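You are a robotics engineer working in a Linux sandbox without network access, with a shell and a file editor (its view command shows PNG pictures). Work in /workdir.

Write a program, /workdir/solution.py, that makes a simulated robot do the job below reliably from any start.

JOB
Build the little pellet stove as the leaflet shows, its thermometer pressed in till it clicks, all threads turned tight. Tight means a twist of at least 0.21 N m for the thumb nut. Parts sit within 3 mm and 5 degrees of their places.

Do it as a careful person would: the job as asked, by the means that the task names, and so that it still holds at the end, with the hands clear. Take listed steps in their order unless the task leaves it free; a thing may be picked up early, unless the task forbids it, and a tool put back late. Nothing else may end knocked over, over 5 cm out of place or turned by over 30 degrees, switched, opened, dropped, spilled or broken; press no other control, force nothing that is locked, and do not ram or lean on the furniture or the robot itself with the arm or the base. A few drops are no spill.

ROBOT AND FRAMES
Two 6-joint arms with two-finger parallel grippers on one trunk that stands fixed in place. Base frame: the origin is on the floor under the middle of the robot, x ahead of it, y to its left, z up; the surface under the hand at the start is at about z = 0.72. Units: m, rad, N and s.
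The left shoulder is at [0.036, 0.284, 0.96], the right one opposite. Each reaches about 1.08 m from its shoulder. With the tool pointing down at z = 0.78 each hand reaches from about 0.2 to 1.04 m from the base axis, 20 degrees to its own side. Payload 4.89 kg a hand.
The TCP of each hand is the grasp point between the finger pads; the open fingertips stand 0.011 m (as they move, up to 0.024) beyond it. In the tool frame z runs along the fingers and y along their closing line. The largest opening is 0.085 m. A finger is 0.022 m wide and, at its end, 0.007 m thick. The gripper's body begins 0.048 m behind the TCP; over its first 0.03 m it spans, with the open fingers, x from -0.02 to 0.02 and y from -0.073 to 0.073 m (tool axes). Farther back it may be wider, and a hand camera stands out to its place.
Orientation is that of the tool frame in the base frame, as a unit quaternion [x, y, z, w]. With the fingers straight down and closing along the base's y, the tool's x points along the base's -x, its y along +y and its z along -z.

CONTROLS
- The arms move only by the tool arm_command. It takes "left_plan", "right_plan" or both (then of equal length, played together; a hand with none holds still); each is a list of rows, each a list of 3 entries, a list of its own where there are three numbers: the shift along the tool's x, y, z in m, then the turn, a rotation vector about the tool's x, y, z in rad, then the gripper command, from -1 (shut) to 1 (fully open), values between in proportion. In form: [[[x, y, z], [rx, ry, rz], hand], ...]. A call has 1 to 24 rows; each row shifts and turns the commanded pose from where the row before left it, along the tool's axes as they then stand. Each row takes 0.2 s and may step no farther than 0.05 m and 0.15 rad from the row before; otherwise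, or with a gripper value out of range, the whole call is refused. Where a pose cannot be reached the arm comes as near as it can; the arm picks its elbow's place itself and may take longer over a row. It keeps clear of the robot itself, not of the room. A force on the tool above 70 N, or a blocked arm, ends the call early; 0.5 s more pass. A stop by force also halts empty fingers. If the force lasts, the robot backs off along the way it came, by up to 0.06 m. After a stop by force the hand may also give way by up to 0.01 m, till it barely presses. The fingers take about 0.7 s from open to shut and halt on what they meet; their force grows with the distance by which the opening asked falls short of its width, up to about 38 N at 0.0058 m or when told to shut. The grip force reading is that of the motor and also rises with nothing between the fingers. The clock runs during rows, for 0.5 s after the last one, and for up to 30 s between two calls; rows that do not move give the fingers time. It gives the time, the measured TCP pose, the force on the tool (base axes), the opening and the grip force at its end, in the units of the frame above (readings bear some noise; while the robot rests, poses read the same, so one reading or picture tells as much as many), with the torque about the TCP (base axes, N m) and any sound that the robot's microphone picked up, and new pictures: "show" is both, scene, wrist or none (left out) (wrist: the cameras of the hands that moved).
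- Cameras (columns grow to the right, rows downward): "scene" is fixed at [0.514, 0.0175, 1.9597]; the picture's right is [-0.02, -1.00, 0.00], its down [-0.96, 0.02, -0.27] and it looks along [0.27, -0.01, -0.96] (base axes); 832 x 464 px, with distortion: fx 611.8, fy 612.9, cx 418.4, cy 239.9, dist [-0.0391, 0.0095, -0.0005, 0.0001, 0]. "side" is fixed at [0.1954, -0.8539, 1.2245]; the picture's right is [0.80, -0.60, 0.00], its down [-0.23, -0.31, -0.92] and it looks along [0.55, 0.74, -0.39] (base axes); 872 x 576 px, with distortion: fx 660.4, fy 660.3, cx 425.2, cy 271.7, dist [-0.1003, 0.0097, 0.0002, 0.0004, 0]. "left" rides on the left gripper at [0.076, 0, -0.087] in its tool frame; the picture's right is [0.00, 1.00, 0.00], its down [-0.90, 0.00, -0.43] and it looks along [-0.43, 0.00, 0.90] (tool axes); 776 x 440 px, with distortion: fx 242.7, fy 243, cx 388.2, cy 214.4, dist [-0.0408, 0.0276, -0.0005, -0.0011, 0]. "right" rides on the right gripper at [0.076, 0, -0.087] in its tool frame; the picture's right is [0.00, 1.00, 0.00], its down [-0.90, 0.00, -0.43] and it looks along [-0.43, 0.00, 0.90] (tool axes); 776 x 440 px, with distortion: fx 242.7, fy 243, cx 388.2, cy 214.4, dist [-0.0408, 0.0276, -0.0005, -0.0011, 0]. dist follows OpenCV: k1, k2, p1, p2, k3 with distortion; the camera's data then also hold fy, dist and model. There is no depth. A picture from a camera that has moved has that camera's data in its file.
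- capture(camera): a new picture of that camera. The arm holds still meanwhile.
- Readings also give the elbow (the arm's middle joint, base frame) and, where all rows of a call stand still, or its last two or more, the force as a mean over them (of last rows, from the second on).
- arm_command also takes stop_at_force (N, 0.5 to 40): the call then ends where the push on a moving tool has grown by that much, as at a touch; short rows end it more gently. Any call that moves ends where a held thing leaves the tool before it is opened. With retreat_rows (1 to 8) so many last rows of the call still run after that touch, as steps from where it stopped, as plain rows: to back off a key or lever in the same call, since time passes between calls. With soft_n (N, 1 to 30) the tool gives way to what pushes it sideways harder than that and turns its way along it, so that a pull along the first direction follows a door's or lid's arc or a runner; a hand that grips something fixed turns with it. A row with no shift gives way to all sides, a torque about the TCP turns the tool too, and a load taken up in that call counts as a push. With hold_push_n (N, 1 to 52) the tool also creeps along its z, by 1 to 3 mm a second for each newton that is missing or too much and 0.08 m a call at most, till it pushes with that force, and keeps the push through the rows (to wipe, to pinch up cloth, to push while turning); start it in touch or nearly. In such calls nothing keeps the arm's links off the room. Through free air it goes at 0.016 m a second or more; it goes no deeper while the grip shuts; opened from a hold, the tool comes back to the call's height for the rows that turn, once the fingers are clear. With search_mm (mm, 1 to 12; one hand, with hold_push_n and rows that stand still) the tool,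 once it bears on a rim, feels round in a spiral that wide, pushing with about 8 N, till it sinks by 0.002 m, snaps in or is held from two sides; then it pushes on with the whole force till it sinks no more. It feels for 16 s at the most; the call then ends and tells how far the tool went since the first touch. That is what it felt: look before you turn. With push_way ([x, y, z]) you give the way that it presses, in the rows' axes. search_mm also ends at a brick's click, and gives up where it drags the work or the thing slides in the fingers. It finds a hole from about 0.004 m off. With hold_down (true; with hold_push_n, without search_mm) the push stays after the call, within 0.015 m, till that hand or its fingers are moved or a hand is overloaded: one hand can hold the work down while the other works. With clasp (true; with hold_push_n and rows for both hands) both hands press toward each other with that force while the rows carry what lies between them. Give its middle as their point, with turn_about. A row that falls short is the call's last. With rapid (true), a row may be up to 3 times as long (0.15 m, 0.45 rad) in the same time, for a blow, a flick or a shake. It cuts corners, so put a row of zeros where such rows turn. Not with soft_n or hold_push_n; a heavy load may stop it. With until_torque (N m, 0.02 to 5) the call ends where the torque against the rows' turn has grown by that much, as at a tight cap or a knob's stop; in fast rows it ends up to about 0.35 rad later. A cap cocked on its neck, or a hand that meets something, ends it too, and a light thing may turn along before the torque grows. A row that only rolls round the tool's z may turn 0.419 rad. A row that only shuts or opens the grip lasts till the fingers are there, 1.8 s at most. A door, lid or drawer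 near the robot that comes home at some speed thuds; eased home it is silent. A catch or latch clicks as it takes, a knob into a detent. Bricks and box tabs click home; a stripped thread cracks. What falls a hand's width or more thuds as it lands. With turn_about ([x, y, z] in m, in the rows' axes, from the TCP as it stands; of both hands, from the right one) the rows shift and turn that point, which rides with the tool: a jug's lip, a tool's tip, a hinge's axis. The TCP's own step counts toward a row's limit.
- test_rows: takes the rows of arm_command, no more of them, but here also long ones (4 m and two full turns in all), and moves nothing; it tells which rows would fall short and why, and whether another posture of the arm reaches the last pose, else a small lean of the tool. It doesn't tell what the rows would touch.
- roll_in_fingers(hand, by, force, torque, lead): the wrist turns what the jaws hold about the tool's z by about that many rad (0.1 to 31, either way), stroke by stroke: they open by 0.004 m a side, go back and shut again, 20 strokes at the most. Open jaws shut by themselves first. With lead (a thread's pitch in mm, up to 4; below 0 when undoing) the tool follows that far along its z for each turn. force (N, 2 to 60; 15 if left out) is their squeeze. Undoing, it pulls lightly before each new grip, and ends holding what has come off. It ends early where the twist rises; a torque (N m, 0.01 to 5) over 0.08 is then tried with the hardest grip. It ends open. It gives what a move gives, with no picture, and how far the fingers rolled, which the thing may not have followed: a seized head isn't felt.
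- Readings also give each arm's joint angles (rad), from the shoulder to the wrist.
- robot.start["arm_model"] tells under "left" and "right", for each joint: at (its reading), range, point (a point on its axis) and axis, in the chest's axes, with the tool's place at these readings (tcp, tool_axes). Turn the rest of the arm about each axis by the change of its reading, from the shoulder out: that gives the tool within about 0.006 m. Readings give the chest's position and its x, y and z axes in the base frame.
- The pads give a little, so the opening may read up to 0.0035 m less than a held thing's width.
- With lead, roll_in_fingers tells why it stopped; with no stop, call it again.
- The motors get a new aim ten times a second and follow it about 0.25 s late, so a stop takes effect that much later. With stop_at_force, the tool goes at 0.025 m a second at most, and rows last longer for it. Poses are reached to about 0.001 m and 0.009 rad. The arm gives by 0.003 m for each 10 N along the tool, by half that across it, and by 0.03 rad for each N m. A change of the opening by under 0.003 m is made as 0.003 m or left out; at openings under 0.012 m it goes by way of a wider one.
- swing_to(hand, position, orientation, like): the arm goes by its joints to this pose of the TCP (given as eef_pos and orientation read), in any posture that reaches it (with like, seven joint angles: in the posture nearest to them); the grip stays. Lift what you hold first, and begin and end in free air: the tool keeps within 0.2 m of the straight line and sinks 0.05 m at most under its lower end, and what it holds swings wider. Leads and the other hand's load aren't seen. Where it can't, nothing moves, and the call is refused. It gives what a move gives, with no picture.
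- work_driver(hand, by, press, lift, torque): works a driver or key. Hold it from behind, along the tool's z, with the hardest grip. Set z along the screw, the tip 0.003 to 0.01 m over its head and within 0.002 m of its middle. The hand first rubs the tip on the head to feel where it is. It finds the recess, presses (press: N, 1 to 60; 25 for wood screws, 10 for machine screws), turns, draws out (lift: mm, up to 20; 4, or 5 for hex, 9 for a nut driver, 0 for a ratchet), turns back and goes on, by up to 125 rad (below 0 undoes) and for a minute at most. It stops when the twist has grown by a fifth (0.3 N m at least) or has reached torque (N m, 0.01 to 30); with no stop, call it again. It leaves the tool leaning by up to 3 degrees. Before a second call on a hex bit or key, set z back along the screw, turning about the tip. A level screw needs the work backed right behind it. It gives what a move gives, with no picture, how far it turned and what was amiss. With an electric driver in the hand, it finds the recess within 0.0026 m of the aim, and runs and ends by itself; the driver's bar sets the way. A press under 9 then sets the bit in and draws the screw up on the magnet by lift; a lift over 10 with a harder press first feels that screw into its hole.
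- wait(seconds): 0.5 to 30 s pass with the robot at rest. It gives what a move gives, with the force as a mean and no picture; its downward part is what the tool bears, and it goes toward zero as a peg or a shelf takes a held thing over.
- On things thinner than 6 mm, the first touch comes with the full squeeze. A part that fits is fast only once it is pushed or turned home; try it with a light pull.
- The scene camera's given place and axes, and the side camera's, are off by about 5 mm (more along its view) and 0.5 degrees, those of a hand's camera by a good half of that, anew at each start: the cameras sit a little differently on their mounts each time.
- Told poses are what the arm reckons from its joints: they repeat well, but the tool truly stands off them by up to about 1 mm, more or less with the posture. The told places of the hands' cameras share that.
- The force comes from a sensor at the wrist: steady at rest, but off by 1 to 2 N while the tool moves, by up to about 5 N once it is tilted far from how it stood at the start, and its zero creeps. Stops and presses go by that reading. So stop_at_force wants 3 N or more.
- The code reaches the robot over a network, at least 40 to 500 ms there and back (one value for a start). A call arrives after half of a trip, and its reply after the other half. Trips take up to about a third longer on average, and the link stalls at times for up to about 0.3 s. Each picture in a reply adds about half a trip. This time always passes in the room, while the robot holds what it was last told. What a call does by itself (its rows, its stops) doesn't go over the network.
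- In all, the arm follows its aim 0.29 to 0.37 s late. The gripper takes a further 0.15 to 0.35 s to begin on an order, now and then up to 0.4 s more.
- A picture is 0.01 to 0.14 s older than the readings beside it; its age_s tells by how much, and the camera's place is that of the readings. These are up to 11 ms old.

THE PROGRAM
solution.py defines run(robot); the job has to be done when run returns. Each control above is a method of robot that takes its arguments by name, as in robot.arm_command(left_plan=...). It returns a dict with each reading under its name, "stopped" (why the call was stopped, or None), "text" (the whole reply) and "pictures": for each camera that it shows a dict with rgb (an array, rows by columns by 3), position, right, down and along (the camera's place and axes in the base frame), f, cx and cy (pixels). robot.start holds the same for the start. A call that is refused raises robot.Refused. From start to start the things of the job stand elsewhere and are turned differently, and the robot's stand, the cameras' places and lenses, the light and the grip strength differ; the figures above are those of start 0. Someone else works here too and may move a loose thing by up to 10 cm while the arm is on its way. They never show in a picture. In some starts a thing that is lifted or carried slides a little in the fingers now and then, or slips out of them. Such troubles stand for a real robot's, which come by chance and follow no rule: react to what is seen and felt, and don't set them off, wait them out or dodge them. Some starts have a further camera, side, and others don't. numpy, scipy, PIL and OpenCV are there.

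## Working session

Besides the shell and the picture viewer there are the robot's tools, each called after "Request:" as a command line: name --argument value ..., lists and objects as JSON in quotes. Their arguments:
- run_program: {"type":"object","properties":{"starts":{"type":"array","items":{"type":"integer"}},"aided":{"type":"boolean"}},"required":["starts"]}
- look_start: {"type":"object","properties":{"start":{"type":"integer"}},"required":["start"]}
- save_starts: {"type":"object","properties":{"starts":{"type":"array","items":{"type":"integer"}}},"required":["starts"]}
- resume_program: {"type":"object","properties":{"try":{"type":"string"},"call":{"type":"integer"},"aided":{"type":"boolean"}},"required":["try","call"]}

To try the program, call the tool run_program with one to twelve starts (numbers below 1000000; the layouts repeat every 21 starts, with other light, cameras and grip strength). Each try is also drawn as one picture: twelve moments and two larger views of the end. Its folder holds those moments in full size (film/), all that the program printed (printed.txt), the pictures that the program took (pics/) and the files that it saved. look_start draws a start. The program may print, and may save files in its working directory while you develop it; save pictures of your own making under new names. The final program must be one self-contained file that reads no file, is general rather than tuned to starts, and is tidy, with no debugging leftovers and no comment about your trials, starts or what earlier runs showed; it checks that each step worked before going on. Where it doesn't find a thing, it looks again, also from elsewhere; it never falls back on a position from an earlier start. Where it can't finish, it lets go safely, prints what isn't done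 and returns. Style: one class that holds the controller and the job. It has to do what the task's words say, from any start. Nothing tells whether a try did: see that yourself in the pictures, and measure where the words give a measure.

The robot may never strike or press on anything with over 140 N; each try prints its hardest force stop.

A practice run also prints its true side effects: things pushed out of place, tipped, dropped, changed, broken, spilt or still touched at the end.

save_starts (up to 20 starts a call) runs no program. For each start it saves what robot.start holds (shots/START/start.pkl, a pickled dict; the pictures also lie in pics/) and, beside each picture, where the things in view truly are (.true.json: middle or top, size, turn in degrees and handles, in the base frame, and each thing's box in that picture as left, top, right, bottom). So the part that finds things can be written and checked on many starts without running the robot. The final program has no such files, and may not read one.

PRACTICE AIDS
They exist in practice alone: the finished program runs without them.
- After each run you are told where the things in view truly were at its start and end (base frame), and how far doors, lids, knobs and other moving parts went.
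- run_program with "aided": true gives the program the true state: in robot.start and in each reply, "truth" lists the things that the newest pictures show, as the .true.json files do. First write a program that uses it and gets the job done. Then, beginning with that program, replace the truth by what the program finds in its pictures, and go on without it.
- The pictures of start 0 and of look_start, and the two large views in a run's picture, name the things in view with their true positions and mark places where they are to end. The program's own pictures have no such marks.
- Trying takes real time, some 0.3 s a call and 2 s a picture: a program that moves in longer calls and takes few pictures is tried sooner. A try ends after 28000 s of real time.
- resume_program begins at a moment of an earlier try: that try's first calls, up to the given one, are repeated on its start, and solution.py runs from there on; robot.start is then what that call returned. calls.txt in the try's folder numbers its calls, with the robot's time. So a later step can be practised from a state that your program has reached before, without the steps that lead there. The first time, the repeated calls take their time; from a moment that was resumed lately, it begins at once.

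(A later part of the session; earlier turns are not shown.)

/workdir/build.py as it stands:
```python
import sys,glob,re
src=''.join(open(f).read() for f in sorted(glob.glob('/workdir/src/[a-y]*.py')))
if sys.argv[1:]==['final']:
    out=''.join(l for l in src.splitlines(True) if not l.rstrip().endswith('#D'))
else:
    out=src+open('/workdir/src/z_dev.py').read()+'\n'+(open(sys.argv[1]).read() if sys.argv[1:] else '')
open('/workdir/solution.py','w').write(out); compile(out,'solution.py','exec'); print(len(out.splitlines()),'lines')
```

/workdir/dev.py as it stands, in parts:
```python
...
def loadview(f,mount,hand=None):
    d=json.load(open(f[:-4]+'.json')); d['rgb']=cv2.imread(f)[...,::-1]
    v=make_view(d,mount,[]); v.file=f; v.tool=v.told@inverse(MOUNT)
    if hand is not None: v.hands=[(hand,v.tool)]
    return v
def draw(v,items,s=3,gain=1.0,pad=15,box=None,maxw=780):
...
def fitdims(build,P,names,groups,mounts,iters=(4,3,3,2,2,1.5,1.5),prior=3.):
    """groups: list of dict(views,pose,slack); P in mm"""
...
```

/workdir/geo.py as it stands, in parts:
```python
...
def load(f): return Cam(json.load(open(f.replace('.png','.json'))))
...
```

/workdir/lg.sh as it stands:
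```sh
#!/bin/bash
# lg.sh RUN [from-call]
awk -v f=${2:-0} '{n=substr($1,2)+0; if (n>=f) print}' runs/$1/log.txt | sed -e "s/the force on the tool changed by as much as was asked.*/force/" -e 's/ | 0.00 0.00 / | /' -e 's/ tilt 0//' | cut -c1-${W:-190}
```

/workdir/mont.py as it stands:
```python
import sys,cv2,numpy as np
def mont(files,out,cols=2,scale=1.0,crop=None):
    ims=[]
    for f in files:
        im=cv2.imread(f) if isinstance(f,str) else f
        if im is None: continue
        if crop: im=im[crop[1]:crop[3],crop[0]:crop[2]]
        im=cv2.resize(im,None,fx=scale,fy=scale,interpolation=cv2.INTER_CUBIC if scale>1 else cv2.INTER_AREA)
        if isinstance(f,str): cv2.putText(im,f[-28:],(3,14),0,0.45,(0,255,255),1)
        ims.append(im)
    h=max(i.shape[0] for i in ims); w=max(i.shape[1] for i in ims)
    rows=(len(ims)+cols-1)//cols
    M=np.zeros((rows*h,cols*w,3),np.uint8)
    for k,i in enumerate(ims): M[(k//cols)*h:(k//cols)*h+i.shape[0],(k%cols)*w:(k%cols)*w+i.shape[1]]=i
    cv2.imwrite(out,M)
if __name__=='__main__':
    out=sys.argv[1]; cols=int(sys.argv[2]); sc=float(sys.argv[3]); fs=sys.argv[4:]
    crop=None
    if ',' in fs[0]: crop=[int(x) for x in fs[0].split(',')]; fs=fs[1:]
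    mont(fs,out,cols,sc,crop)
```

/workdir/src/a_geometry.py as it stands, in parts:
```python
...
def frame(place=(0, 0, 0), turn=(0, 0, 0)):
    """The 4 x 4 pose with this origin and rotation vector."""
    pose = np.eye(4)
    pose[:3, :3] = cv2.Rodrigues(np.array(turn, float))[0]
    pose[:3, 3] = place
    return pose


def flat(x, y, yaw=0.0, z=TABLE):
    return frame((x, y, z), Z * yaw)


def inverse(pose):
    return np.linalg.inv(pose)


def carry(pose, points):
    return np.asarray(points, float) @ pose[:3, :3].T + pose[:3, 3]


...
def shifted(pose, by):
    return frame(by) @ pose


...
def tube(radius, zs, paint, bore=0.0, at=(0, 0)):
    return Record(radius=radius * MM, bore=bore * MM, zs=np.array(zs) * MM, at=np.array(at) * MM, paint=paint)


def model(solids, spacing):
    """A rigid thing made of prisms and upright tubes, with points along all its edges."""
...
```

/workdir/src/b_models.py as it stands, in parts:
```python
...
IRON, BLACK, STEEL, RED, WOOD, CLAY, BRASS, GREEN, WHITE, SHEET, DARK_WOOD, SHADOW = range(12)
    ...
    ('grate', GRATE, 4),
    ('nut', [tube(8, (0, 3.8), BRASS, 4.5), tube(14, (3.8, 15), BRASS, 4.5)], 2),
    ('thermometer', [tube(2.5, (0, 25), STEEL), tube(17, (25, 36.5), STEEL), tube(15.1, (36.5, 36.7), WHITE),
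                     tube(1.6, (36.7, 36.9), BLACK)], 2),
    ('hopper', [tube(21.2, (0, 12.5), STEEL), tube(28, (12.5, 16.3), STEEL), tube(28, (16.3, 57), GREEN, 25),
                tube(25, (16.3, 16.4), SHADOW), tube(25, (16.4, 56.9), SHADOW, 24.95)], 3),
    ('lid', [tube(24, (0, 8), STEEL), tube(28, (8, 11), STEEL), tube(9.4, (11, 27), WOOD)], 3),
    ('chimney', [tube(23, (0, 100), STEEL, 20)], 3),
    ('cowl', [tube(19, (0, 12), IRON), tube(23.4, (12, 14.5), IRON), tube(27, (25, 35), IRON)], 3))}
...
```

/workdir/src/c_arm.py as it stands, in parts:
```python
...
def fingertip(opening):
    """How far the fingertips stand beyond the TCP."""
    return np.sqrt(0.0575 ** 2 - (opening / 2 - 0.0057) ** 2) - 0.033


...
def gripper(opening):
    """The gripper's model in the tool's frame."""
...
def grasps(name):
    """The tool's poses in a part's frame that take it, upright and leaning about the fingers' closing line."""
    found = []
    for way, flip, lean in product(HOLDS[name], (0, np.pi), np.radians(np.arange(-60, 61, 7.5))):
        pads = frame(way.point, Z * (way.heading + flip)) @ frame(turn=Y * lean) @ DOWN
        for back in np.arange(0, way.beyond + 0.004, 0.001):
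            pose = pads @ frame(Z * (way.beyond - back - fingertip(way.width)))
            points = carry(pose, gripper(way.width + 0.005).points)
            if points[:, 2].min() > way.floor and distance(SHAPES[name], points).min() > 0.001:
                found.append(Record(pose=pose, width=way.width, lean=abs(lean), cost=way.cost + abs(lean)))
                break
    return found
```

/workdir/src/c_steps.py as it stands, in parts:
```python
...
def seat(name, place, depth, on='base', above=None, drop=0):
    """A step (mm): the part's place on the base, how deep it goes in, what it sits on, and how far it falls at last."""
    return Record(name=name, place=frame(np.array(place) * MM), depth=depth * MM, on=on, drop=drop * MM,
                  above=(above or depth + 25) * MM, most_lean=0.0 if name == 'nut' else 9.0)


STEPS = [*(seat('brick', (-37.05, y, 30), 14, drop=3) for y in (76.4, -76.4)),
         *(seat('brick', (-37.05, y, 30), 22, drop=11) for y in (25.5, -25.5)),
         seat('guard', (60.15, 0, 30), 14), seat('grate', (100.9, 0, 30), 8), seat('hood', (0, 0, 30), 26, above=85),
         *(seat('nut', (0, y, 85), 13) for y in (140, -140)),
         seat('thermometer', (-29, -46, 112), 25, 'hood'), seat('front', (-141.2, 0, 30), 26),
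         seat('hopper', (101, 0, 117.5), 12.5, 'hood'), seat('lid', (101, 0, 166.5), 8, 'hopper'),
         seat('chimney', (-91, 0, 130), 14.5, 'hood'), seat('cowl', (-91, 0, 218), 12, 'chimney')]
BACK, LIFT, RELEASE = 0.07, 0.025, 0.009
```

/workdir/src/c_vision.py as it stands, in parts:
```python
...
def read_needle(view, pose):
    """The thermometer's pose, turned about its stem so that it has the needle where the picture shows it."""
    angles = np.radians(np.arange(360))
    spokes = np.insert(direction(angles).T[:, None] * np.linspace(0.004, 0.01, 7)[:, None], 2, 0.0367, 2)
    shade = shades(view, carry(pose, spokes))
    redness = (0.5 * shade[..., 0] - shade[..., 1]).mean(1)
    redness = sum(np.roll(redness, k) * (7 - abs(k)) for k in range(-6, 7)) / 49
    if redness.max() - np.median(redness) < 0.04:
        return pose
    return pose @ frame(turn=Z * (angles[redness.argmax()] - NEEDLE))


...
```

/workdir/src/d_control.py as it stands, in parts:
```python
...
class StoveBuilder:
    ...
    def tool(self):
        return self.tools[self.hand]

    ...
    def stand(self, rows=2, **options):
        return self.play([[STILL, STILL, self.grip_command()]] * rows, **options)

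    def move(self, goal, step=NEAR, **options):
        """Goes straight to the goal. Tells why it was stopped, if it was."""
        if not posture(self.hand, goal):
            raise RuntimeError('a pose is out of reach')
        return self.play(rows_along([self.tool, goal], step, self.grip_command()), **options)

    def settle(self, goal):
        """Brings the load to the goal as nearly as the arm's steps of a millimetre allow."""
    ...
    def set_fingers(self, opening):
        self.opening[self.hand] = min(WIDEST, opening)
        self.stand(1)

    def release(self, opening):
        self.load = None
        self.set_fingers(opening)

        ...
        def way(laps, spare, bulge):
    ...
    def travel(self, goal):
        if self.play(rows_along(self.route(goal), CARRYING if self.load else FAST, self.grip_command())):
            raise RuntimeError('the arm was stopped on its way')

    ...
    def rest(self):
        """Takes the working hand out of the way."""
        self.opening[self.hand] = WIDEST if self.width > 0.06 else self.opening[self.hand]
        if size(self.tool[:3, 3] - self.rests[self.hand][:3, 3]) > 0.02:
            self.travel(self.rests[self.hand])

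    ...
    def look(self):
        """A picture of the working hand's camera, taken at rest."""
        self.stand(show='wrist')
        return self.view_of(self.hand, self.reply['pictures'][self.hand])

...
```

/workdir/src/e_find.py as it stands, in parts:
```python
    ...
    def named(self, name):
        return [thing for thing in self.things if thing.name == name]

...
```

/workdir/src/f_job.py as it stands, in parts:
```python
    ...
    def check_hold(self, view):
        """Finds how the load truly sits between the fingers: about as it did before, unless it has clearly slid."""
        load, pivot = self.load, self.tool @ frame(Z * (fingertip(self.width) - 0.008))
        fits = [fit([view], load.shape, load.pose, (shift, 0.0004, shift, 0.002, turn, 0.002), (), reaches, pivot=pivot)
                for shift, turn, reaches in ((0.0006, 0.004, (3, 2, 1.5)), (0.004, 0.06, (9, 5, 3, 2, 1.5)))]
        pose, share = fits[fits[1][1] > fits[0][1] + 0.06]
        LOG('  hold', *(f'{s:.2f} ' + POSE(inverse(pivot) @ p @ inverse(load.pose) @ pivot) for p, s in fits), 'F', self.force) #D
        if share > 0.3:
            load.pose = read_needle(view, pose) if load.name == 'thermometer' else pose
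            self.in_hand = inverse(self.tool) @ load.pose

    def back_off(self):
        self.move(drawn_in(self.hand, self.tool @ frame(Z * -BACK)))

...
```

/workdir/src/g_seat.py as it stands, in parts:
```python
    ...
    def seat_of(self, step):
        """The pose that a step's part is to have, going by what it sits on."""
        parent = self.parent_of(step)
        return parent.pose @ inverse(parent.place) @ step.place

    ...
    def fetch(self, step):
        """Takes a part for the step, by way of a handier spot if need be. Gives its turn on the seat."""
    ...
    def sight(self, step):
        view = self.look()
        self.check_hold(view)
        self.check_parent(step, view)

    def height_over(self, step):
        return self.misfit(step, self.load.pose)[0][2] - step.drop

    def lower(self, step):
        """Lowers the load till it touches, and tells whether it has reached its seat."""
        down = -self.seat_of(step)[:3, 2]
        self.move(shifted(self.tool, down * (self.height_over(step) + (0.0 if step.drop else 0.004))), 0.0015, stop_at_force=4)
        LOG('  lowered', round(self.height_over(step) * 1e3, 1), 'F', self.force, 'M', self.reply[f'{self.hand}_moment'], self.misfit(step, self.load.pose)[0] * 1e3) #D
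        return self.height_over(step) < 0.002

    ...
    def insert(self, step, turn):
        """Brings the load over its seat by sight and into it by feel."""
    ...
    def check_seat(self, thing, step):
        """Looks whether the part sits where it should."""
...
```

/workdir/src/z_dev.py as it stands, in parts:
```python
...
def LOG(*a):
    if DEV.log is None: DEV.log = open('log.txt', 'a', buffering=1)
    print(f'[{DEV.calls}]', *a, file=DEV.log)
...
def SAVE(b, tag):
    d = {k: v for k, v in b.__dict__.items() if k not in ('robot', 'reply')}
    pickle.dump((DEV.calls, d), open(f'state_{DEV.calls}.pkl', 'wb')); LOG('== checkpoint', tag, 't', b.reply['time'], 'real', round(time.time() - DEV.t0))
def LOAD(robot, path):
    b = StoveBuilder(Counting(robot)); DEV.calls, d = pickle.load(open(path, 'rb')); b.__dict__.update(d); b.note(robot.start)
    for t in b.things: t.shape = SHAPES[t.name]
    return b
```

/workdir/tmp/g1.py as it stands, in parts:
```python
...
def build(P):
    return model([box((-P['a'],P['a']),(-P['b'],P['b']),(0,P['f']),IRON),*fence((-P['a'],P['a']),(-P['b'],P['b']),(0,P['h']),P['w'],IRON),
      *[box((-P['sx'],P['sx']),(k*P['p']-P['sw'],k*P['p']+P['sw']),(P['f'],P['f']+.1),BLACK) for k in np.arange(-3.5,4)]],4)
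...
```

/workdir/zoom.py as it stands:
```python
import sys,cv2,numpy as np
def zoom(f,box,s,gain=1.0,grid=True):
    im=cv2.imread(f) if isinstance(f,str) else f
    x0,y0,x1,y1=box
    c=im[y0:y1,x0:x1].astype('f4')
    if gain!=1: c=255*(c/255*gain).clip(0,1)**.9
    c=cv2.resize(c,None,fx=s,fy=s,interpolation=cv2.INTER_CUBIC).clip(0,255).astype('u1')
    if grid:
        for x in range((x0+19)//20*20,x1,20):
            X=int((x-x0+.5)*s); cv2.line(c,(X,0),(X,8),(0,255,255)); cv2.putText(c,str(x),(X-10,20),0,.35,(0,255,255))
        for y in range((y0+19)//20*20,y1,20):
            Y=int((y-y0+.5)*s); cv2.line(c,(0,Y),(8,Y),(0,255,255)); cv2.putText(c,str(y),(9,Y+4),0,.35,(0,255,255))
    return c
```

```bash
cd /workdir && W=200 ./lg.sh 019_start38 | awk '{n=substr($1,2)+0; if (n<345) print}' | grep -v "miss (" 
```

```text
[205] take thermometer left lean 7 open 0.064
[207]   find thermometer 0.78 of [0.78] (529.4 511.8 720.0 | -0.00 -0.00 -137.54) err [ 0.3 -0.2  0.4] yaw 134.0
[207] take thermometer left lean 7 open 0.064
[209]   find thermometer 0.75 of [0.75] (529.3 511.6 720.0 | -0.00 -0.00 -137.54) err [ 0.3 -0.4  0.4] yaw 134.0
[212]   last look 0.65 (-0.2 -0.3 0.0 | 0.00) tool (-0.7 0.1 -0.7 | 0.04 -0.16 0.10)
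[213]   width 0.0339
[214] == checkpoint held t 703.7 real 269
[217]   hold 0.67 (0.2 0.1 0.1 | -0.00 -0.01 0.00) 0.84 (1.6 0.3 -1.6 | 0.00 0.17 0.00) F [ 0.5 -1.1  1.1]
[217]   parent hood 0.84 (-0.3 0.1 0.0 | 0.09)
[219]   hold 0.82 (0.2 0.1 0.0 | 0.00 -0.01 0.00) 0.82 (0.5 0.1 -0.3 | 0.00 -0.04 0.00) F [ 0.5 -1.4  0.9]
[219]   parent hood 0.79 (-0.0 -0.2 -0.0 | 0.04)
[221]    * arm_command {'stop_at_force': 4} stopped in row 11 (left hand): force
[221]   lowered 20.0 F [ 0.6 -0.9  0.8] M [0.07, -0.06, 0.01] [ 0.112 -0.151 19.974]
[222]   hold 0.83 (0.1 0.1 0.0 | 0.00 -0.01 0.00) 0.84 (0.2 0.1 -0.1 | 0.00 -0.04 0.00) F [ 0.7 -0.7  0.7]
[222]   before release [ 0.139 -0.303 19.986] 0.2
[222] == checkpoint on t 720.9 real 293
[223] 10 18.98102921510003 [-1.  -0.2  8.9] ['time: 722.7'] ['stopped', 'text', 'time', 'truth', 'pictures']
[224] 20 12.0798661566065 [-2.4  2.  16.4] ['time: 724.5'] ['stopped', 'text', 'time', 'truth', 'pictures']
[225] 35 10.41093148717942 [-7.6  5.3 33.1] ['time: 726.2'] ['stopped', 'text', 'time', 'truth', 'pictures']
[226] 50 -6.165823280729343 [-5.5  1.6 33.4] ['time: 727.9'] ['stopped', 'text', 'time', 'truth', 'pictures']
[227]   hold 0.32 (-0.0 -0.1 0.0 | -0.00 0.00 -0.00) 0.42 (-6.4 0.1 -6.4 | 0.00 0.28 0.00) F [-5.1  2.  33.1]
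[230]   parent hood 0.82 (-0.1 -0.1 -0.0 | 0.01)
[230]   seat thermometer 0.35 0.7 [ 1.24  -0.29  -0.548] 0.2 err [-0.3  0.  -9.8] tilt 6 yaw -82.0
[230] == checkpoint pressed t 734.8 real 315
[230] take front right lean 0 open 0.079
[233]   find front 0.63 of [0.63] (898.7 -208.5 725.5 | -0.24 -4.53 -5.88) err [ 1.1  0.7 -0.3] tilt 5 yaw -96.0
[236]   last look 0.49 (0.2 -0.0 -0.0 | -0.00 0.25 -0.01) tool (0.6 0.2 0.0 | -0.01 -0.05 0.09)
[237]   width 0.0501
[241]   hold 0.67 (-0.1 0.1 -0.3 | -0.00 0.09 -0.02) 0.81 (0.1 0.1 -1.0 | -0.00 0.23 -0.01) F [ 0.1 -0.5 -2.6]
[241]   parent base 0.57 (0.1 0.0 -0.0 | -0.03)
[243]   hold 0.80 (0.0 0.1 0.0 | -0.01 -0.03 -0.01) 0.81 (0.1 0.1 -0.0 | -0.01 -0.13 -0.01) F [ 0.8 -0.8 -2. ]
[243]   parent base 0.49 (0.2 0.1 -0.0 | -0.06)
[247]    * arm_command {'stop_at_force': 4} stopped in row 24 (right hand): force
[247]   lowered -0.0 F [ 0.1 -0.5 -1.9] M [0.09, 0.04, 0.02] [-0.021  0.407 -0.009]
[248]   hold 0.71 (0.1 0.1 -0.0 | -0.01 -0.01 -0.00) 0.70 (0.5 0.0 -0.3 | -0.00 -0.23 0.00) F [ 0.2 -1.  -1.9]
[248]   before release [-0.077  0.481  0.313] 0.1
[251]   parent base 0.17 (0.8 -0.0 0.0 | -0.01)
[251]   seat front 0.85 0.72 [0.357 0.773 0.683] 2.7 err [1.  0.  0.3] tilt 3 yaw -90.0
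[251] == checkpoint step 10 front t 782.3 real 358
[251] take hopper left lean 0 open 0.085
[254]   find hopper 0.49 of [0.49] (405.4 224.7 720.0 | -0.54) err [ 0.4 -0.3  0.5] yaw -67.0
[257]   last look 0.61 (0.8 0.4 0.0 | 0.00) tool (-0.3 0.1 0.3 | 0.02 0.11 0.09)
[258]   width 0.0557
[261]   hold 0.74 (-0.1 0.2 0.0 | 0.00 0.05 0.00) 0.81 (-0.4 0.2 0.2 | 0.00 0.44 0.00) F [ 0.2 -1.  -0.2]
[261]   parent hood 0.74 (0.1 0.2 0.0 | 0.07)
[263]   hold 0.80 (0.1 0.1 0.1 | 0.00 0.02 -0.00) 0.81 (0.1 0.1 0.1 | 0.00 0.14 -0.00) F [ 0.3 -1.2  0.5]
[263]   parent hood 0.66 (-0.2 0.3 0.0 | 0.00)
[265]    * arm_command {'stop_at_force': 4} stopped in row 15 (left hand): force
[265]   lowered 0.2 F [-0.1 -1.1  2.2] M [0.17, 0.01, -0.01] [0.004 0.222 0.187]
[266]   hold 0.80 (-0.1 -0.1 -0.1 | 0.00 0.03 0.00) 0.78 (0.0 -0.1 -0.2 | 0.00 0.35 -0.00) F [-0.1 -0.9  1. ]
[266]   before release [0.072 0.09  0.243] 0.1
[269]   parent hood 0.76 (0.1 -0.3 0.0 | 0.00)
[269]   seat hopper 0.83 0.47 [-0.299 -0.173 -0.616] 0.9 err [ 0.8 -0.2 -1.3] yaw -66.0
[269] == checkpoint step 11 hopper t 822.0 real 396
[269] take lid left lean 0 open 0.049
[271]   find lid 0.14 of [0.14] (552.3 378.4 720.0 | -0.54) err [ 10.4 -15.6  -0.5] yaw -158.0
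[271]   find lid 0.77 of [0.77 0.15] (541.6 393.6 720.0 | -0.54) err [-0.4 -0.4 -0.5] yaw -158.0
[271] take lid left lean 0 open 0.049
[273]   find lid 0.69 of [0.69] (541.8 393.7 720.0 | -0.54) err [-0.1 -0.3 -0.5] yaw -158.0
[276]   last look 0.62 (-0.5 0.3 0.0 | 0.00) tool (0.1 -0.2 1.1 | -0.00 0.00 0.10)
[277]   width 0.0188
[280]   hold 0.64 (0.0 -0.2 0.1 | -0.00 -0.00 0.00) 0.75 (-0.8 -0.0 1.9 | -0.00 -1.14 -0.00) F [ 0.  -0.3  1. ]
[280]   parent hopper 0.81 (0.5 0.2 0.0 | 0.00)
[282]   hold 0.69 (-0.1 -0.2 0.0 | 0.00 -0.01 0.00) 0.75 (-1.2 0.0 1.7 | -0.00 -0.66 -0.00) F [ 0.7 -0.8  0.9]
[282]   parent hopper 0.83 (0.2 -0.2 0.0 | 0.00)
[284]    * arm_command {'stop_at_force': 4} stopped in row 13 (left hand): force
[284]   lowered -1.6 F [ 1.7 -1.   1.1] M [0.19, 0.01, -0.02] [ 0.326 -0.135 -1.563]
[285]   hold 0.66 (0.1 0.2 0.1 | -0.00 -0.00 -0.00) 0.68 (0.3 0.2 0.2 | -0.00 -1.60 -0.00) F [ 3.  -1.1  1. ]
[285]   before release [-0.064 -0.075 -1.479] 0.3
[288]   parent hopper 0.1 (-0.2 -0.1 0.0 | 0.00)
[288]   seat lid 0.96 0.73 [-0.318 -0.284 -0.283] 1.3 err [ 1.4 -0.4 -2.6] yaw 174.0
[288] == checkpoint step 12 lid t 860.1 real 434
[288] take chimney left lean 0 open 0.076
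[290]   find chimney 0.79 of [0.79] (434.0 326.3 720.0 | -0.54) err [1.  0.3 0. ] yaw -80.0
[293]   last look 0.71 (0.0 0.1 0.0 | 0.00) tool (-0.5 -0.0 0.4 | -0.11 0.12 0.15)
[294]   width 0.0451
[296]    * arm_command {} stopped in row 10 (left hand): the held thing left the tool; the commanded pose is now the measured one ["left joints allow a turn about the tool's z of: [3.142, -2.793]", 's
[296] SETBACK the chimney slipped out of the fingers
[296] == checkpoint setback t 878.3 real 450
[297] search chimney
[299]   find chimney 0.74 of [0.74 0.36 0.23] (496.3 184.1 720.0 | -0.54) err [ 6.3 -0.9  0. ] yaw -85.0
[299] take chimney left lean 0 open 0.076
[301]   find chimney 0.86 of [0.86] (491.1 184.5 720.0 | -0.54) err [ 1.1 -0.5  0. ] yaw -85.0
[304]   last look 0.79 (0.3 0.1 0.0 | 0.00) tool (-0.3 -0.2 -0.3 | 0.23 -0.03 -0.03)
[305]   width 0.0459
[308]   hold 0.83 (0.0 0.0 -0.1 | -0.01 0.01 0.00) 0.82 (0.1 0.0 -0.2 | -0.01 0.05 0.00) F [-0.2  0.4  0.2]
[308]   parent hood 0.71 (-0.5 -0.2 0.0 | -0.00)
[310]   hold 0.81 (-0.2 0.0 -0.1 | -0.01 -0.05 0.00) 0.81 (-0.3 0.0 -0.1 | -0.01 -0.28 -0.00) F [ 0.  -0.2 -0.3]
[310]   parent hood 0.73 (-0.1 0.1 0.0 | 0.01)
[314]    * arm_command {'stop_at_force': 4} stopped in row 8 (left hand): force
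[314]   lowered 14.1 F [ 1.1 -0.8  0.7] M [0.1, 0.07, -0.01] [ 0.252 -0.481 14.137]
[315]   searched 5.7 F [ 0.5 -1.3  8.9] [0.067 0.421 5.738] chest axes: [[1.0, 0.0, 0.0001], [0.0, 1.0, 0.0001], [-0.0001, -0.0001, 1.0]]
[316]    * arm_command {'stop_at_force': 4} stopped in row 5 (left hand): force
[316]   lowered 5.7 F [1.1 0.  0.5] M [-0.01, -0.01, -0.01] [-0.072  0.269  5.738]
[317]   hold 0.59 (0.2 0.1 -0.0 | 0.00 -0.02 0.00) 0.80 (0.2 0.3 -0.6 | 0.00 -1.41 0.00) F [0.7 0.  0. ]
[317]   before release [ 1.936 -0.013  6.383] 1.8
[320]   hold 0.71 (-0.1 -0.1 -0.1 | 0.00 -0.08 -0.00) 0.78 (0.1 -0.2 -0.2 | 0.00 -0.59 -0.00) F [-0.1 -0.2 -0.1]
[320]   parent hood 0.76 (-0.1 0.1 0.0 | 0.04)
[322]    * arm_command {'stop_at_force': 4} stopped in row 8 (left hand): force
[322]   lowered 14.2 F [ 0.7 -1.2  1.4] M [0.15, 0.03, -0.06] [ 0.691 -0.205 14.163]
[323]   searched 5.2 F [-0.2 -0.7  8.5] [0.899 0.729 5.163] chest axes: [[1.0, 0.0, 0.0002], [0.0, 1.0, 0.0], [-0.0002, 0.0, 1.0]]
[324]    * arm_command {'stop_at_force': 4} stopped in row 4 (left hand): force
[324]   lowered 5.1 F [ 1.8 -2.   0.8] M [0.26, 0.12, -0.05] [1.174 0.436 5.062]
[325]   hold 0.78 (0.0 -0.1 -0.2 | -0.00 -0.04 -0.00) 0.83 (0.2 -0.0 -0.4 | -0.00 -0.37 -0.00) F [ 1.8 -1.6  0.1]
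[325]   before release [1.372 0.335 5.22 ] 0.2
[328]   hold 0.65 (0.4 0.0 -0.0 | -0.00 -0.02 -0.00) 0.82 (0.0 -0.0 -0.3 | 0.01 -1.36 0.00) F [ 0.9 -1.4 -0.5]
[328]   parent hood 0.72 (0.1 -0.2 0.0 | 0.02)
[330]    * arm_command {'stop_at_force': 4} stopped in row 7 (left hand): force
[330]   lowered 13.8 F [ 0.6 -0.4  1.7] M [0.14, -0.01, -0.02] [ 0.655  0.141 13.782]
[331]   searched 7.3 F [4.1 1.5 8. ] [-0.98   0.623  7.304] chest axes: [[1.0, 0.0, 0.0001], [0.0, 1.0, 0.0], [-0.0001, 0.0, 1.0]]
[332]    * arm_command {'stop_at_force': 4} stopped in row 5 (left hand): force
[332]   lowered 7.3 F [ 1.5 -0.6  1.5] M [0.13, 0.19, -0.02] [-1.112  0.572  7.304]
[333]   hold 0.45 (0.1 -0.0 -0.1 | 0.00 0.01 0.00) 0.73 (0.3 -0.0 -0.6 | 0.00 -1.73 0.00) F [3.2 1.1 1. ]
[333]   before release [ 1.055 -0.04   7.914] 1.4
[334] SETBACK the chimney does not go into its place
[334] == checkpoint setback t 990.2 real 645
[337]   hold 0.43 (0.0 -0.0 0.1 | -0.00 -0.00 -0.00) 0.64 (-0.1 -0.0 0.1 | 0.00 -1.85 0.00) F [ 0.1 -1.2  0.2]
[339]    * arm_command {'stop_at_force': 4} stopped in row 8 (left hand): force
[342]   find chimney 0.91 of [0.91] (491.2 184.7 720.0 | -0.54) err [ 1.2 -0.3  0. ] yaw -88.0
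[342] take chimney left lean 0 open 0.076
[344]   find chimney 0.84 of [0.84] (491.1 184.9 720.0 | -0.54) err [ 1.1 -0.1  0. ] yaw -88.0
```

```bash
cd /workdir && P=runs/019_start38/pics; ls $P/*.png | sed 's#.*/##' | sed -n 1,400p | awk -F_ '$1>244' | head -50 | tr '\n' ' '; W=400 ./lg.sh 019_start38 296 | head -1
```

```text
246_left.png 249_left.png 251_left.png 254_left.png 259_left.png 261_left.png 265_left.png 270_left.png 273_left.png 276_right.png 279_right.png 285_right.png 287_right.png 292_right.png 295_right.png 298_left.png 301_left.png 306_left.png 308_left.png 311_left.png 314_left.png 316_left.png 318_left.png 321_left.png 326_left.png 328_left.png 331_left.png 334_left.png 336_left.png 339_left.png 345_scene.png 347_left.png 350_left.png 354_left.png 356_left.png 364_left.png 367_left.png 372_left.png 375_left.png 381_left.png 385_left.png 390_left.png 392_left.png 395_left.png 399_left.png 401_left.png 407_left.png 410_left.png 415_left.png 418_left.png [296]    * arm_command {} stopped in row 10 (left hand): the held thing left the tool; the commanded pose is now the measured one ["left joints allow a turn about the tool's z of: [3.142, -2.793]", 'stopped in row 10 (left hand): the held thing left the tool; the commanded pose is now the measured one']
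```

```bash
cd /workdir && P=runs/019_start38/pics; python3 mont.py tmp/m.png 3 1.7 230,100,530,380 $P/259_left.png $P/265_left.png $P/270_left.png $P/273_left.png $P/334_left.png $P/356_left.png  $P/364_left.png $P/372_left.png $P/381_left.png
```

```text
(no output)
```

View /workdir/tmp/m.png

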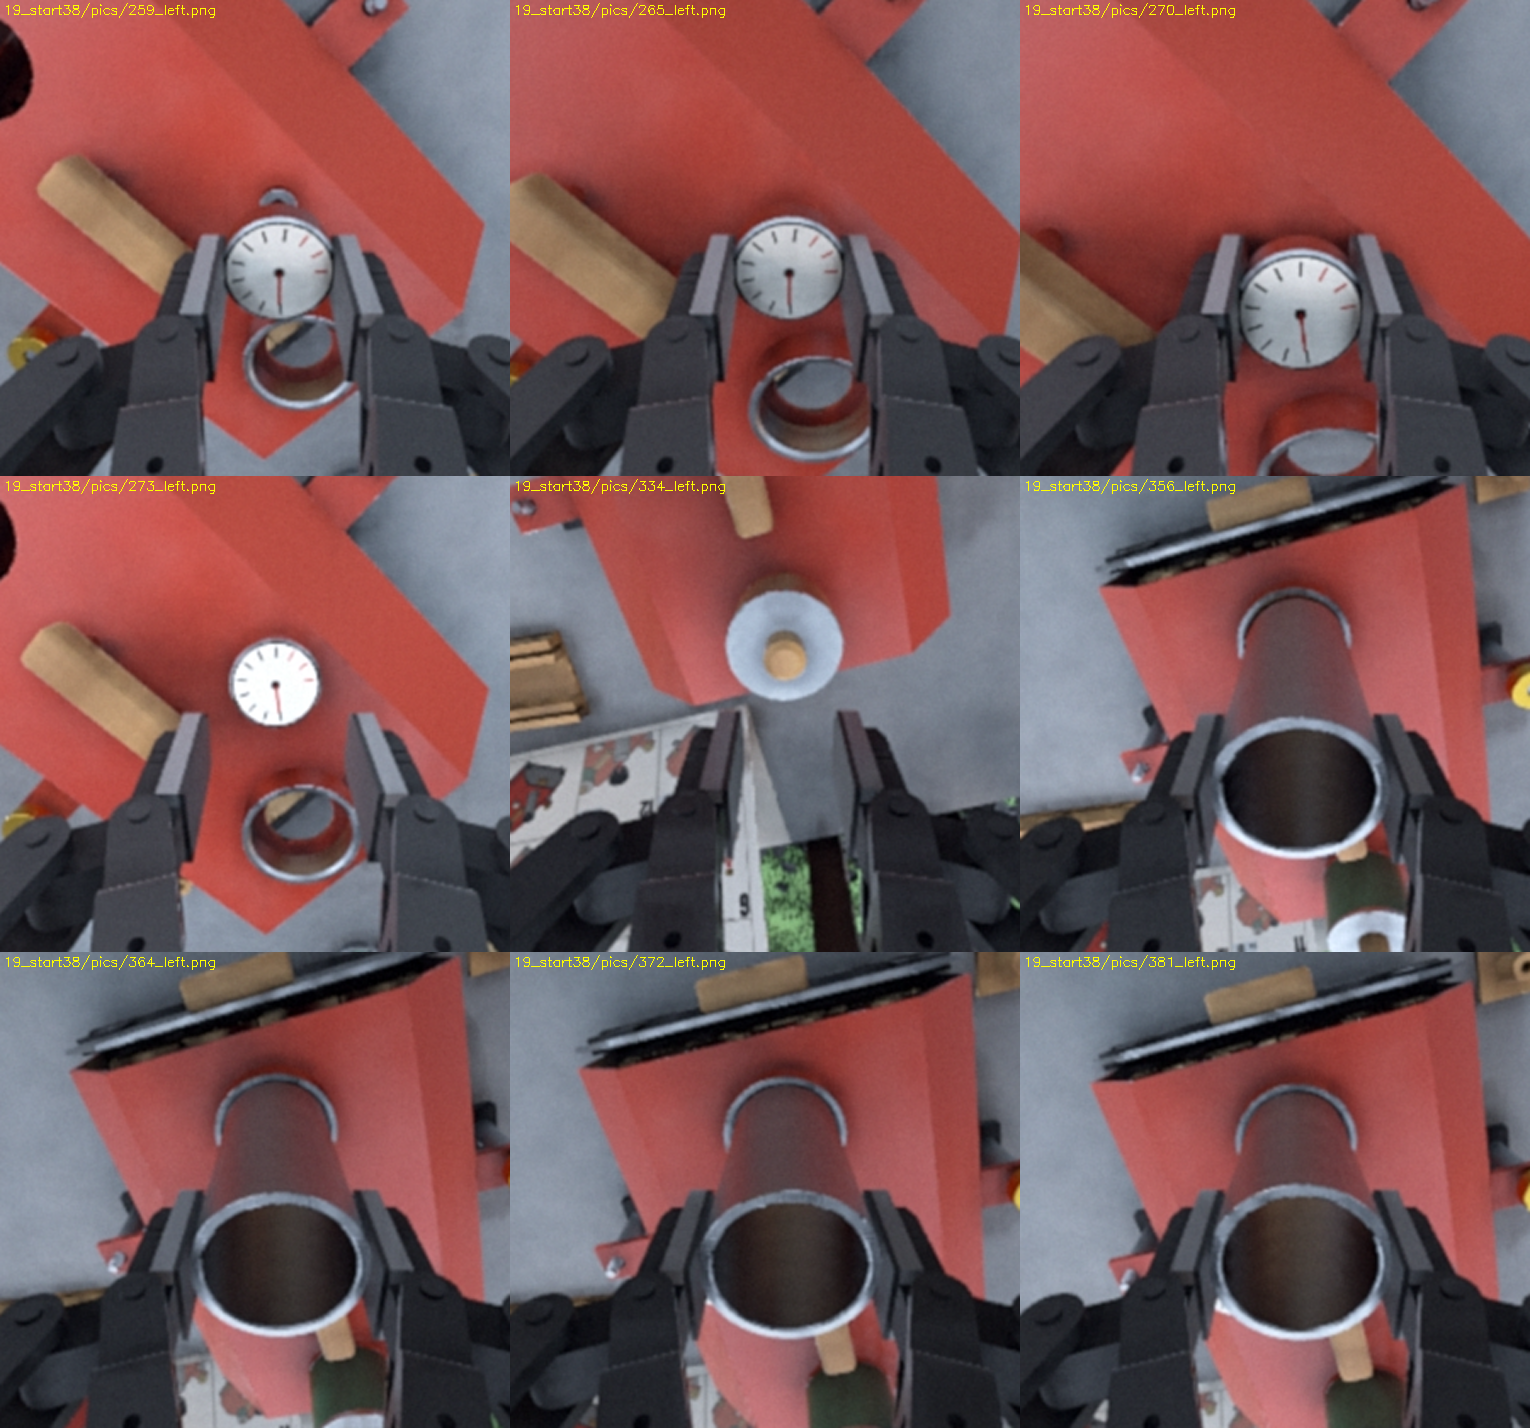

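```bash
cd /workdir && W=200 ./lg.sh 019_start38 345 | grep -E "lowered|searched" | cut -c1-110 | head -24; cat > tmp/g3.py <<'E'
from dev import *
import g2
m=pickle.load(open('runs/017_start38/state_184.pkl','rb'))[1]['mounts']['left']
def V(ns,o,r='019'): return [loadview(f'runs/{r}_start38/pics/{n}_left.png',m,gripper(o)) for n in ns]
S=(.002,.002,0,0,0,0); ims=[]
def go(build,P,groups):
    g=[dict(views=v,pose=flat(*p),slack=S) for v,p in groups]
    P=fitdims(build,P,list(P),g,[],iters=(4,3,3,2,2,1.5,1.5))
    for x in g[:1]:
        for v in x['views'][-2:]: ims.append(draw(v,[(build(P),x['pose'])],s=5,maxw=390))
go(lambda P:model([tube(2.5,(0,25),STEEL),tube(17,(P['b'],P['h']-.2),STEEL),tube(P['r'],(P['h']-.2,P['h']),WHITE),tube(P['c'],(P['h'],P['h']+.2),BLACK)],2),dict(b=25,h=36.7,r=15.1,c=1.6),[(V((249,251,254),.064),(.5293,.5117))])
go(lambda P:model([tube(21.2,(0,12.5),STEEL),tube(28,(12.5,P['b']),STEEL),tube(P['r'],(P['b'],P['h']),GREEN,P['i']),tube(P['i'],(16.3,16.4),SHADOW),tube(P['i'],(16.4,P['h']-.1),SHADOW,P['i']-.05)],3),dict(b=16.3,h=57,r=28,i=25),[(V((298,301),.085),(.4054,.2247))])
go(lambda P:model([tube(24,(0,8),STEEL),tube(P['r'],(8,P['t']),STEEL),tube(P['k'],(P['t'],P['h']),WOOD)],3),dict(r=28,t=11,k=9.4,h=27),[(V((316,318,321),.049),(.5417,.3937))])
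go(lambda P:model([tube(P['r'],(0,P['h']),STEEL,P['i'])],3),dict(r=23,i=20,h=100),[(V((336,339),.076),(.434,.3263)),(V((347,350),.076),(.4911,.1845))])
go(lambda P:model([tube(8,(0,P['b']),BRASS,4.5),tube(P['r'],(P['b'],P['h']),BRASS,P['i'])],2),dict(r=14,i=4.5,h=15,b=3.8),[(V((222,225),.058,'018'),(.5572,.2106))])
mont(ims,'tmp/m.png',4)
E
./py tmp/g3.py
```

```text
[355]   lowered 13.7 F [ 0.5 -1.   0.8] M [0.16, 0.04, -0.01] [ 0.389  0.442 13.653]
[356]   searched 6.4 F [-0.8  0.7  7.6] [1.977 0.106 6.354] chest axes: [[1.0, 0.0, 0.0002], [0.0, 1.0, 0.0], 
[357]   lowered 6.4 F [-0.1 -0.8  1.4] M [0.24, 0.01, -0.03] [ 2.307 -0.23   6.351]
[363]   lowered 14.4 F [ 1.3 -1.1  0.8] M [0.16, 0.13, -0.01] [ 0.388  0.125 14.443]
[364]   searched 8.4 F [-1.6  0.4  8.6] [-0.072  0.504  8.368] chest axes: [[1.0, 0.0, 0.0002], [0.0, 1.0, 0.0
[365]   lowered 8.4 F [-0.4 -1.3  1.5] M [0.19, 0.14, 0.02] [0.421 0.473 8.363]
[371]   lowered 13.7 F [ 0.5 -0.8  1.1] M [0.13, -0.04, -0.01] [ 0.702 -0.358 13.715]
[372]   searched 7.6 F [3.7 1.8 6.4] [1.963 0.148 7.62 ] chest axes: [[1.0, 0.0, 0.0], [0.0, 1.0, -0.0001], [0
[373]   lowered 7.6 F [2.3 1.1 0.3] M [0.17, -0.27, -0.02] [ 2.037 -0.174  7.62 ]
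[396]   lowered 13.5 F [ 1.  -0.4  0.5] M [0.09, 0.0, -0.01] [ 0.84   0.312 13.541]
[397]   searched 6.8 F [ 6.  -1.1  7.3] [0.894 0.542 6.842] chest axes: [[1.0, 0.0, 0.0001], [0.0, 1.0, 0.0], 
[398]   lowered 6.8 F [ 3.8 -0.9  0.8] M [0.12, -0.16, -0.03] [0.319 0.685 6.841]
[405]   lowered 14.1 F [ 0.9 -1.2  1.3] M [0.16, -0.03, -0.01] [ 0.721  0.04  14.06 ]
[406]   searched 7.8 F [-0.1  2.7  8. ] [0.391 0.544 7.792] chest axes: [[1.0, 0.0, 0.0002], [0.0, 1.0, -0.000
[407]   lowered 7.8 F [-0.6  1.1  1.4] M [0.29, -0.05, -0.04] [0.475 0.415 7.788]
[413]   lowered 14.2 F [ 1.  -0.3  0.1] M [0.12, 0.12, -0.01] [-0.125  0.646 14.238]
[414]   searched 7.7 F [-2.2 -1.4  7.5] [0.796 0.311 7.745] chest axes: [[1.0, 0.0, 0.0002], [0.0, 1.0, 0.0], 
[415]   lowered 7.6 F [ 0.6 -1.4  1. ] M [0.18, -0.07, -0.01] [1.18  0.185 7.64 ]
[438]   lowered 13.5 F [ 0.5 -0.9  1.8] M [0.18, -0.07, 0.01] [ 0.638  0.487 13.484]
[439]   searched 8.1 F [-3.3 -1.4  8.5] [-0.921  1.821  8.109] chest axes: [[1.0, 0.0, 0.0003], [0.0, 1.0, 0.0
[440]   lowered 7.7 F [ 1.7 -1.3 -0.5] M [0.09, -0.06, -0.01] [0.076 1.262 7.7  ]
[448]   lowered 13.5 F [ 0.6 -0.9  0.4] M [0.13, 0.02, 0.0] [ 0.113  0.13  13.461]
[449]   searched 7.4 F [-0.6  2.4  7.4] [1.079 0.474 7.369] chest axes: [[1.0, 0.0, 0.0002], [0.0, 1.0, -0.000
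[450]   lowered 7.3 F [0.7 1.8 2.1] M [0.15, 0.12, -0.04] [1.168 0.317 7.271]
n 618 share 0.657 mad 0.305
b=24.00?, h=36.98, r=15.32, c=1.32
pose [0.5293 0.5117 0.72  ] [0. 0. 0.]
n 760 share 0.798 mad 0.323
b=12.07?, h=57.55, r=27.85, i=24.66
pose [0.4057 0.2249 0.72  ] [-0.  0.  0.]
n 355 share 0.918 mad 0.246
r=27.82, t=10.68?, k=9.35, h=25.64?
pose [0.5418 0.3938 0.72  ] [0. 0. 0.]
n 462 share 0.932 mad 0.204
r=22.91, i=19.83, h=100.21
pose [0.4338 0.3263 0.72  ] [-0. -0. -0.]
pose [0.4911 0.1846 0.72  ] [-0. -0.  0.]
n 184 share 0.865 mad 0.169
r=13.96, i=4.47, h=15.34?, b=4.48?
pose [0.5571 0.2107 0.72  ] [0. 0. 0.]
```

View /workdir/tmp/m.png

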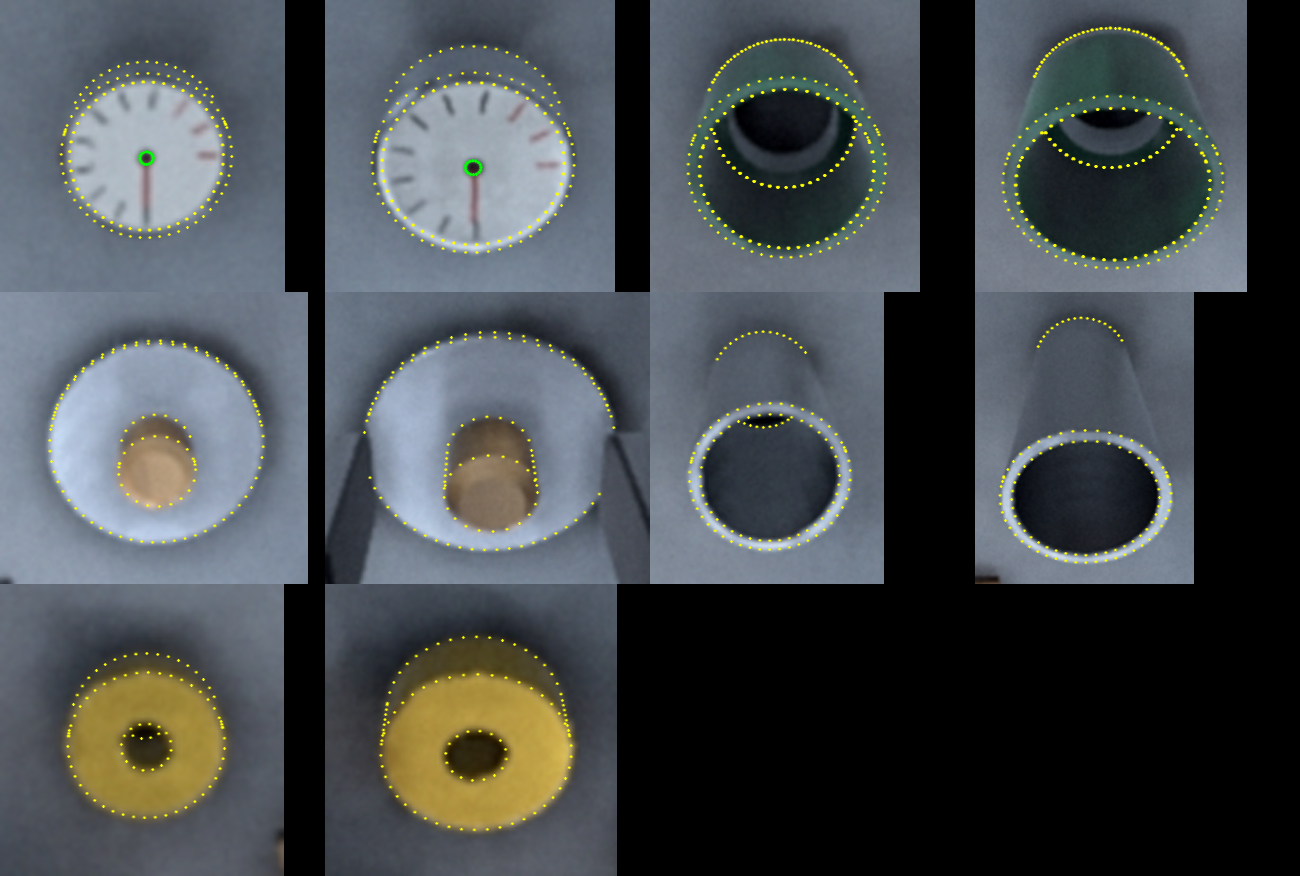

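```bash
cd /workdir && cat > sub.py <<'E'
def sub(p,a,b,n=1):
    p='/workdir/src/'+p+'.py'; s=open(p).read(); assert a in s,(p,a); open(p,'w').write(s.replace(a,b) if n==0 else s.replace(a,b,n))
def cut(p,a,b,new):
    p='/workdir/src/'+p+'.py'; s=open(p).read(); i=s.index(a); j=s.index(b,i) if b else len(s); open(p,'w').write(s[:i]+new+s[j:])
E
./py - <<'E'
from sub import *
sub('b_models',"tube(17, (25, 36.5), STEEL), tube(15.1, (36.5, 36.7), WHITE),\n                     tube(1.6, (36.7, 36.9), BLACK)]","tube(17, (25, 36.8), STEEL), tube(15.4, (36.8, 37), WHITE),\n                     tube(1.4, (37, 37.2), BLACK)]")
cut('b_models',"    ('hopper',","    ('chimney'","""    ('hopper', [tube(21.2, (0, 12), STEEL, 18), tube(27.9, (12, 57.3), GREEN, 24.8), tube(24.8, (12, 15), SHADOW, 18),
                tube(24.8, (15, 57.2), SHADOW, 24.75)], 3),
    ('lid', [tube(24, (0, 8), STEEL), tube(27.8, (8, 10.8), STEEL), tube(9.4, (10.8, 26), WOOD)], 3),
""")
sub('b_models',"[tube(8, (0, 3.8), BRASS, 4.5), tube(14, (3.8, 15), BRASS, 4.5)]","[tube(8, (0, 4), BRASS, 4.5), tube(14, (4, 15), BRASS, 4.5)]")
sub('c_vision',"2, 0.0367, 2","2, 0.037, 2")
sub('c_arm',"cost=way.cost + abs(lean)","cost=way.cost + 3 * abs(lean)")
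sub('c_steps',"seat('hopper', (101, 0, 117.5), 12.5, 'hood'), seat('lid', (101, 0, 166.5), 8, 'hopper')","seat('hopper', (101, 0, 118), 12, 'hood'), seat('lid', (101, 0, 167.3), 8, 'hopper')")
sub('f_job',"fits[0][1] + 0.06","fits[0][1] + 0.1")
E
cat > tmp/z2.py <<'E'
def tell(b,f,st):
    LOG(f, round(b.height_over(st)*1e3,1) if b.load else b.tool[2,3], b.force, b.reply[b.hand+'_moment'], [l for l in b.reply['text'].splitlines() if not l.startswith(('left','right','chest'))])
def run(robot):
    b = LOAD(robot, '/workdir/runs/018_start38/state_204.pkl')
    b.named('nut')[0].seated=True
    b.named('nut')[0].pose=b.seat_of(STEPS[7])
    b.back_off()
    st = STEPS[9]
    turn = b.fetch(st); SAVE(b,'held')
    b.insert(st, turn); SAVE(b,'on')
    for f in (5,5,10,10,15,15,20,20):
        b.stand(5,hold_push_n=f); tell(b,f,st)
    b.check_hold(b.look())
    thing=b.load
    b.release(b.held_width+RELEASE); b.back_off(); b.check_seat(thing,st); SAVE(b,'free')
    b.set_fingers(0)
    t=b.tool.copy(); t[:3,3]=carry(b.seat_of(st),Z*(0.037+fingertip(0)))
    b.move(shifted(t,Z*0.03)); b.move(shifted(t,Z*-0.002),0.0015,stop_at_force=4); LOG('nominal',t[2,3]); tell(b,0,st)
    for f in (10,20,30,40,50):
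        b.stand(8,hold_push_n=f); tell(b,f,st)
    b.back_off(); b.set_fingers(0.06); b.check_seat(thing,st)
    SAVE(b,'pressed')
    st = STEPS[13]
    turn = b.fetch(st); SAVE(b,'held')
    over=lambda h: b.seat_of(st) @ frame(Z * h) @ turn
    b.travel(over(st.above) @ inverse(b.in_hand)); b.sight(st); b.settle(over(st.depth+.004)); b.lower(st); SAVE(b,'on')
    for f in (5,5,10,10,15,15,20,25):
        b.stand(8,hold_push_n=f); tell(b,f,st)
    b.check_hold(b.look())
    thing=b.load
    b.release(b.held_width+RELEASE); b.back_off(); b.check_seat(thing,st); SAVE(b,'free')
    st = STEPS[14]
    turn = b.fetch(st); SAVE(b,'held')
    b.travel(over(st.above) @ inverse(b.in_hand)); b.sight(st); b.settle(over(st.depth+.004)); b.lower(st); SAVE(b,'on')
    for f in (5,10,15):
        b.stand(8,hold_push_n=f); tell(b,f,st)
    b.check_hold(b.look())
    thing=b.load
    b.release(b.held_width+RELEASE); b.back_off(); b.check_seat(thing,st); SAVE(b,'free')
    b.rest()
E
python3 build.py tmp/z2.py
```

```text
1533 lines
```

Request:
resume_program --try "018_start38" --call 204 --aided true

```text
start 38: the program ran to its end; ended at 874 s after 88 calls; force stops 0; side effects: none; picture: runs/020_start38/film.png
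truly, at the start (base frame, m): fire brick middle [0.696, -0.161, 0.731], turned -94.0 degrees; fire brick middle [0.452, -0.279, 0.731], turned 26.0 degrees; fire brick middle [0.681, -0.274, 0.731], turned -94.0 degrees; fire brick middle [0.678, -0.372, 0.731], turned -90.0 degrees; flame guard middle [0.834, -0.202, 0.752], turned -96.0 degrees; stove front middle [0.886, -0.208, 0.775], turned -96.0 degrees; fire grate middle [0.636, -0.46, 0.738], turned 161.0 degrees; stove hood middle [0.934, 0.449, 0.786], turned 73.0 degrees; chimney pipe middle [0.433, 0.326, 0.77], turned -80.0 degrees; rain cowl middle [0.633, 0.619, 0.742], turned -41.0 degrees; pellet hopper middle [0.405, 0.225, 0.748], turned -67.0 degrees; hopper lid middle [0.542, 0.394, 0.734], turned -158.0 degrees; thumb nut middle [0.557, 0.211, 0.727], turned 2.0 degrees; thumb nut middle [0.725, 0.574, 0.727], turned -80.0 degrees; stove thermometer middle [0.529, 0.512, 0.738], turned 134.0 degrees; thermometer block middle [0.607, 0.25, 0.736], turned -90.0 degrees
truly, at the end (base frame, m): fire brick middle [0.698, 0.105, 0.761], turned -90.0 degrees; fire brick middle [0.698, 0.003, 0.761], turned 90.0 degrees; fire brick middle [0.698, 0.055, 0.761], turned -90.0 degrees; fire brick middle [0.698, 0.157, 0.761], turned -90.0 degrees; flame guard middle [0.794, 0.08, 0.776], turned 90.0 degrees; stove front middle [0.886, -0.208, 0.775], turned -96.0 degrees; fire grate middle [0.837, 0.081, 0.768], turned -90.0 degrees; stove hood middle [0.739, 0.081, 0.816], turned -90.0 degrees; chimney pipe middle [0.647, 0.08, 0.902], turned -94.0 degrees; rain cowl middle [0.649, 0.08, 0.963], turned -130.0 degrees; pellet hopper middle [0.405, 0.225, 0.748], turned -67.0 degrees; hopper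 lid middle [0.542, 0.394, 0.734], turned -158.0 degrees; thumb nut middle [0.735, 0.22, 0.812], turned -7.0 degrees; thumb nut middle [0.725, 0.574, 0.727], turned -80.0 degrees; stove thermometer middle [0.707, 0.035, 0.853], turned -88.0 degrees
```

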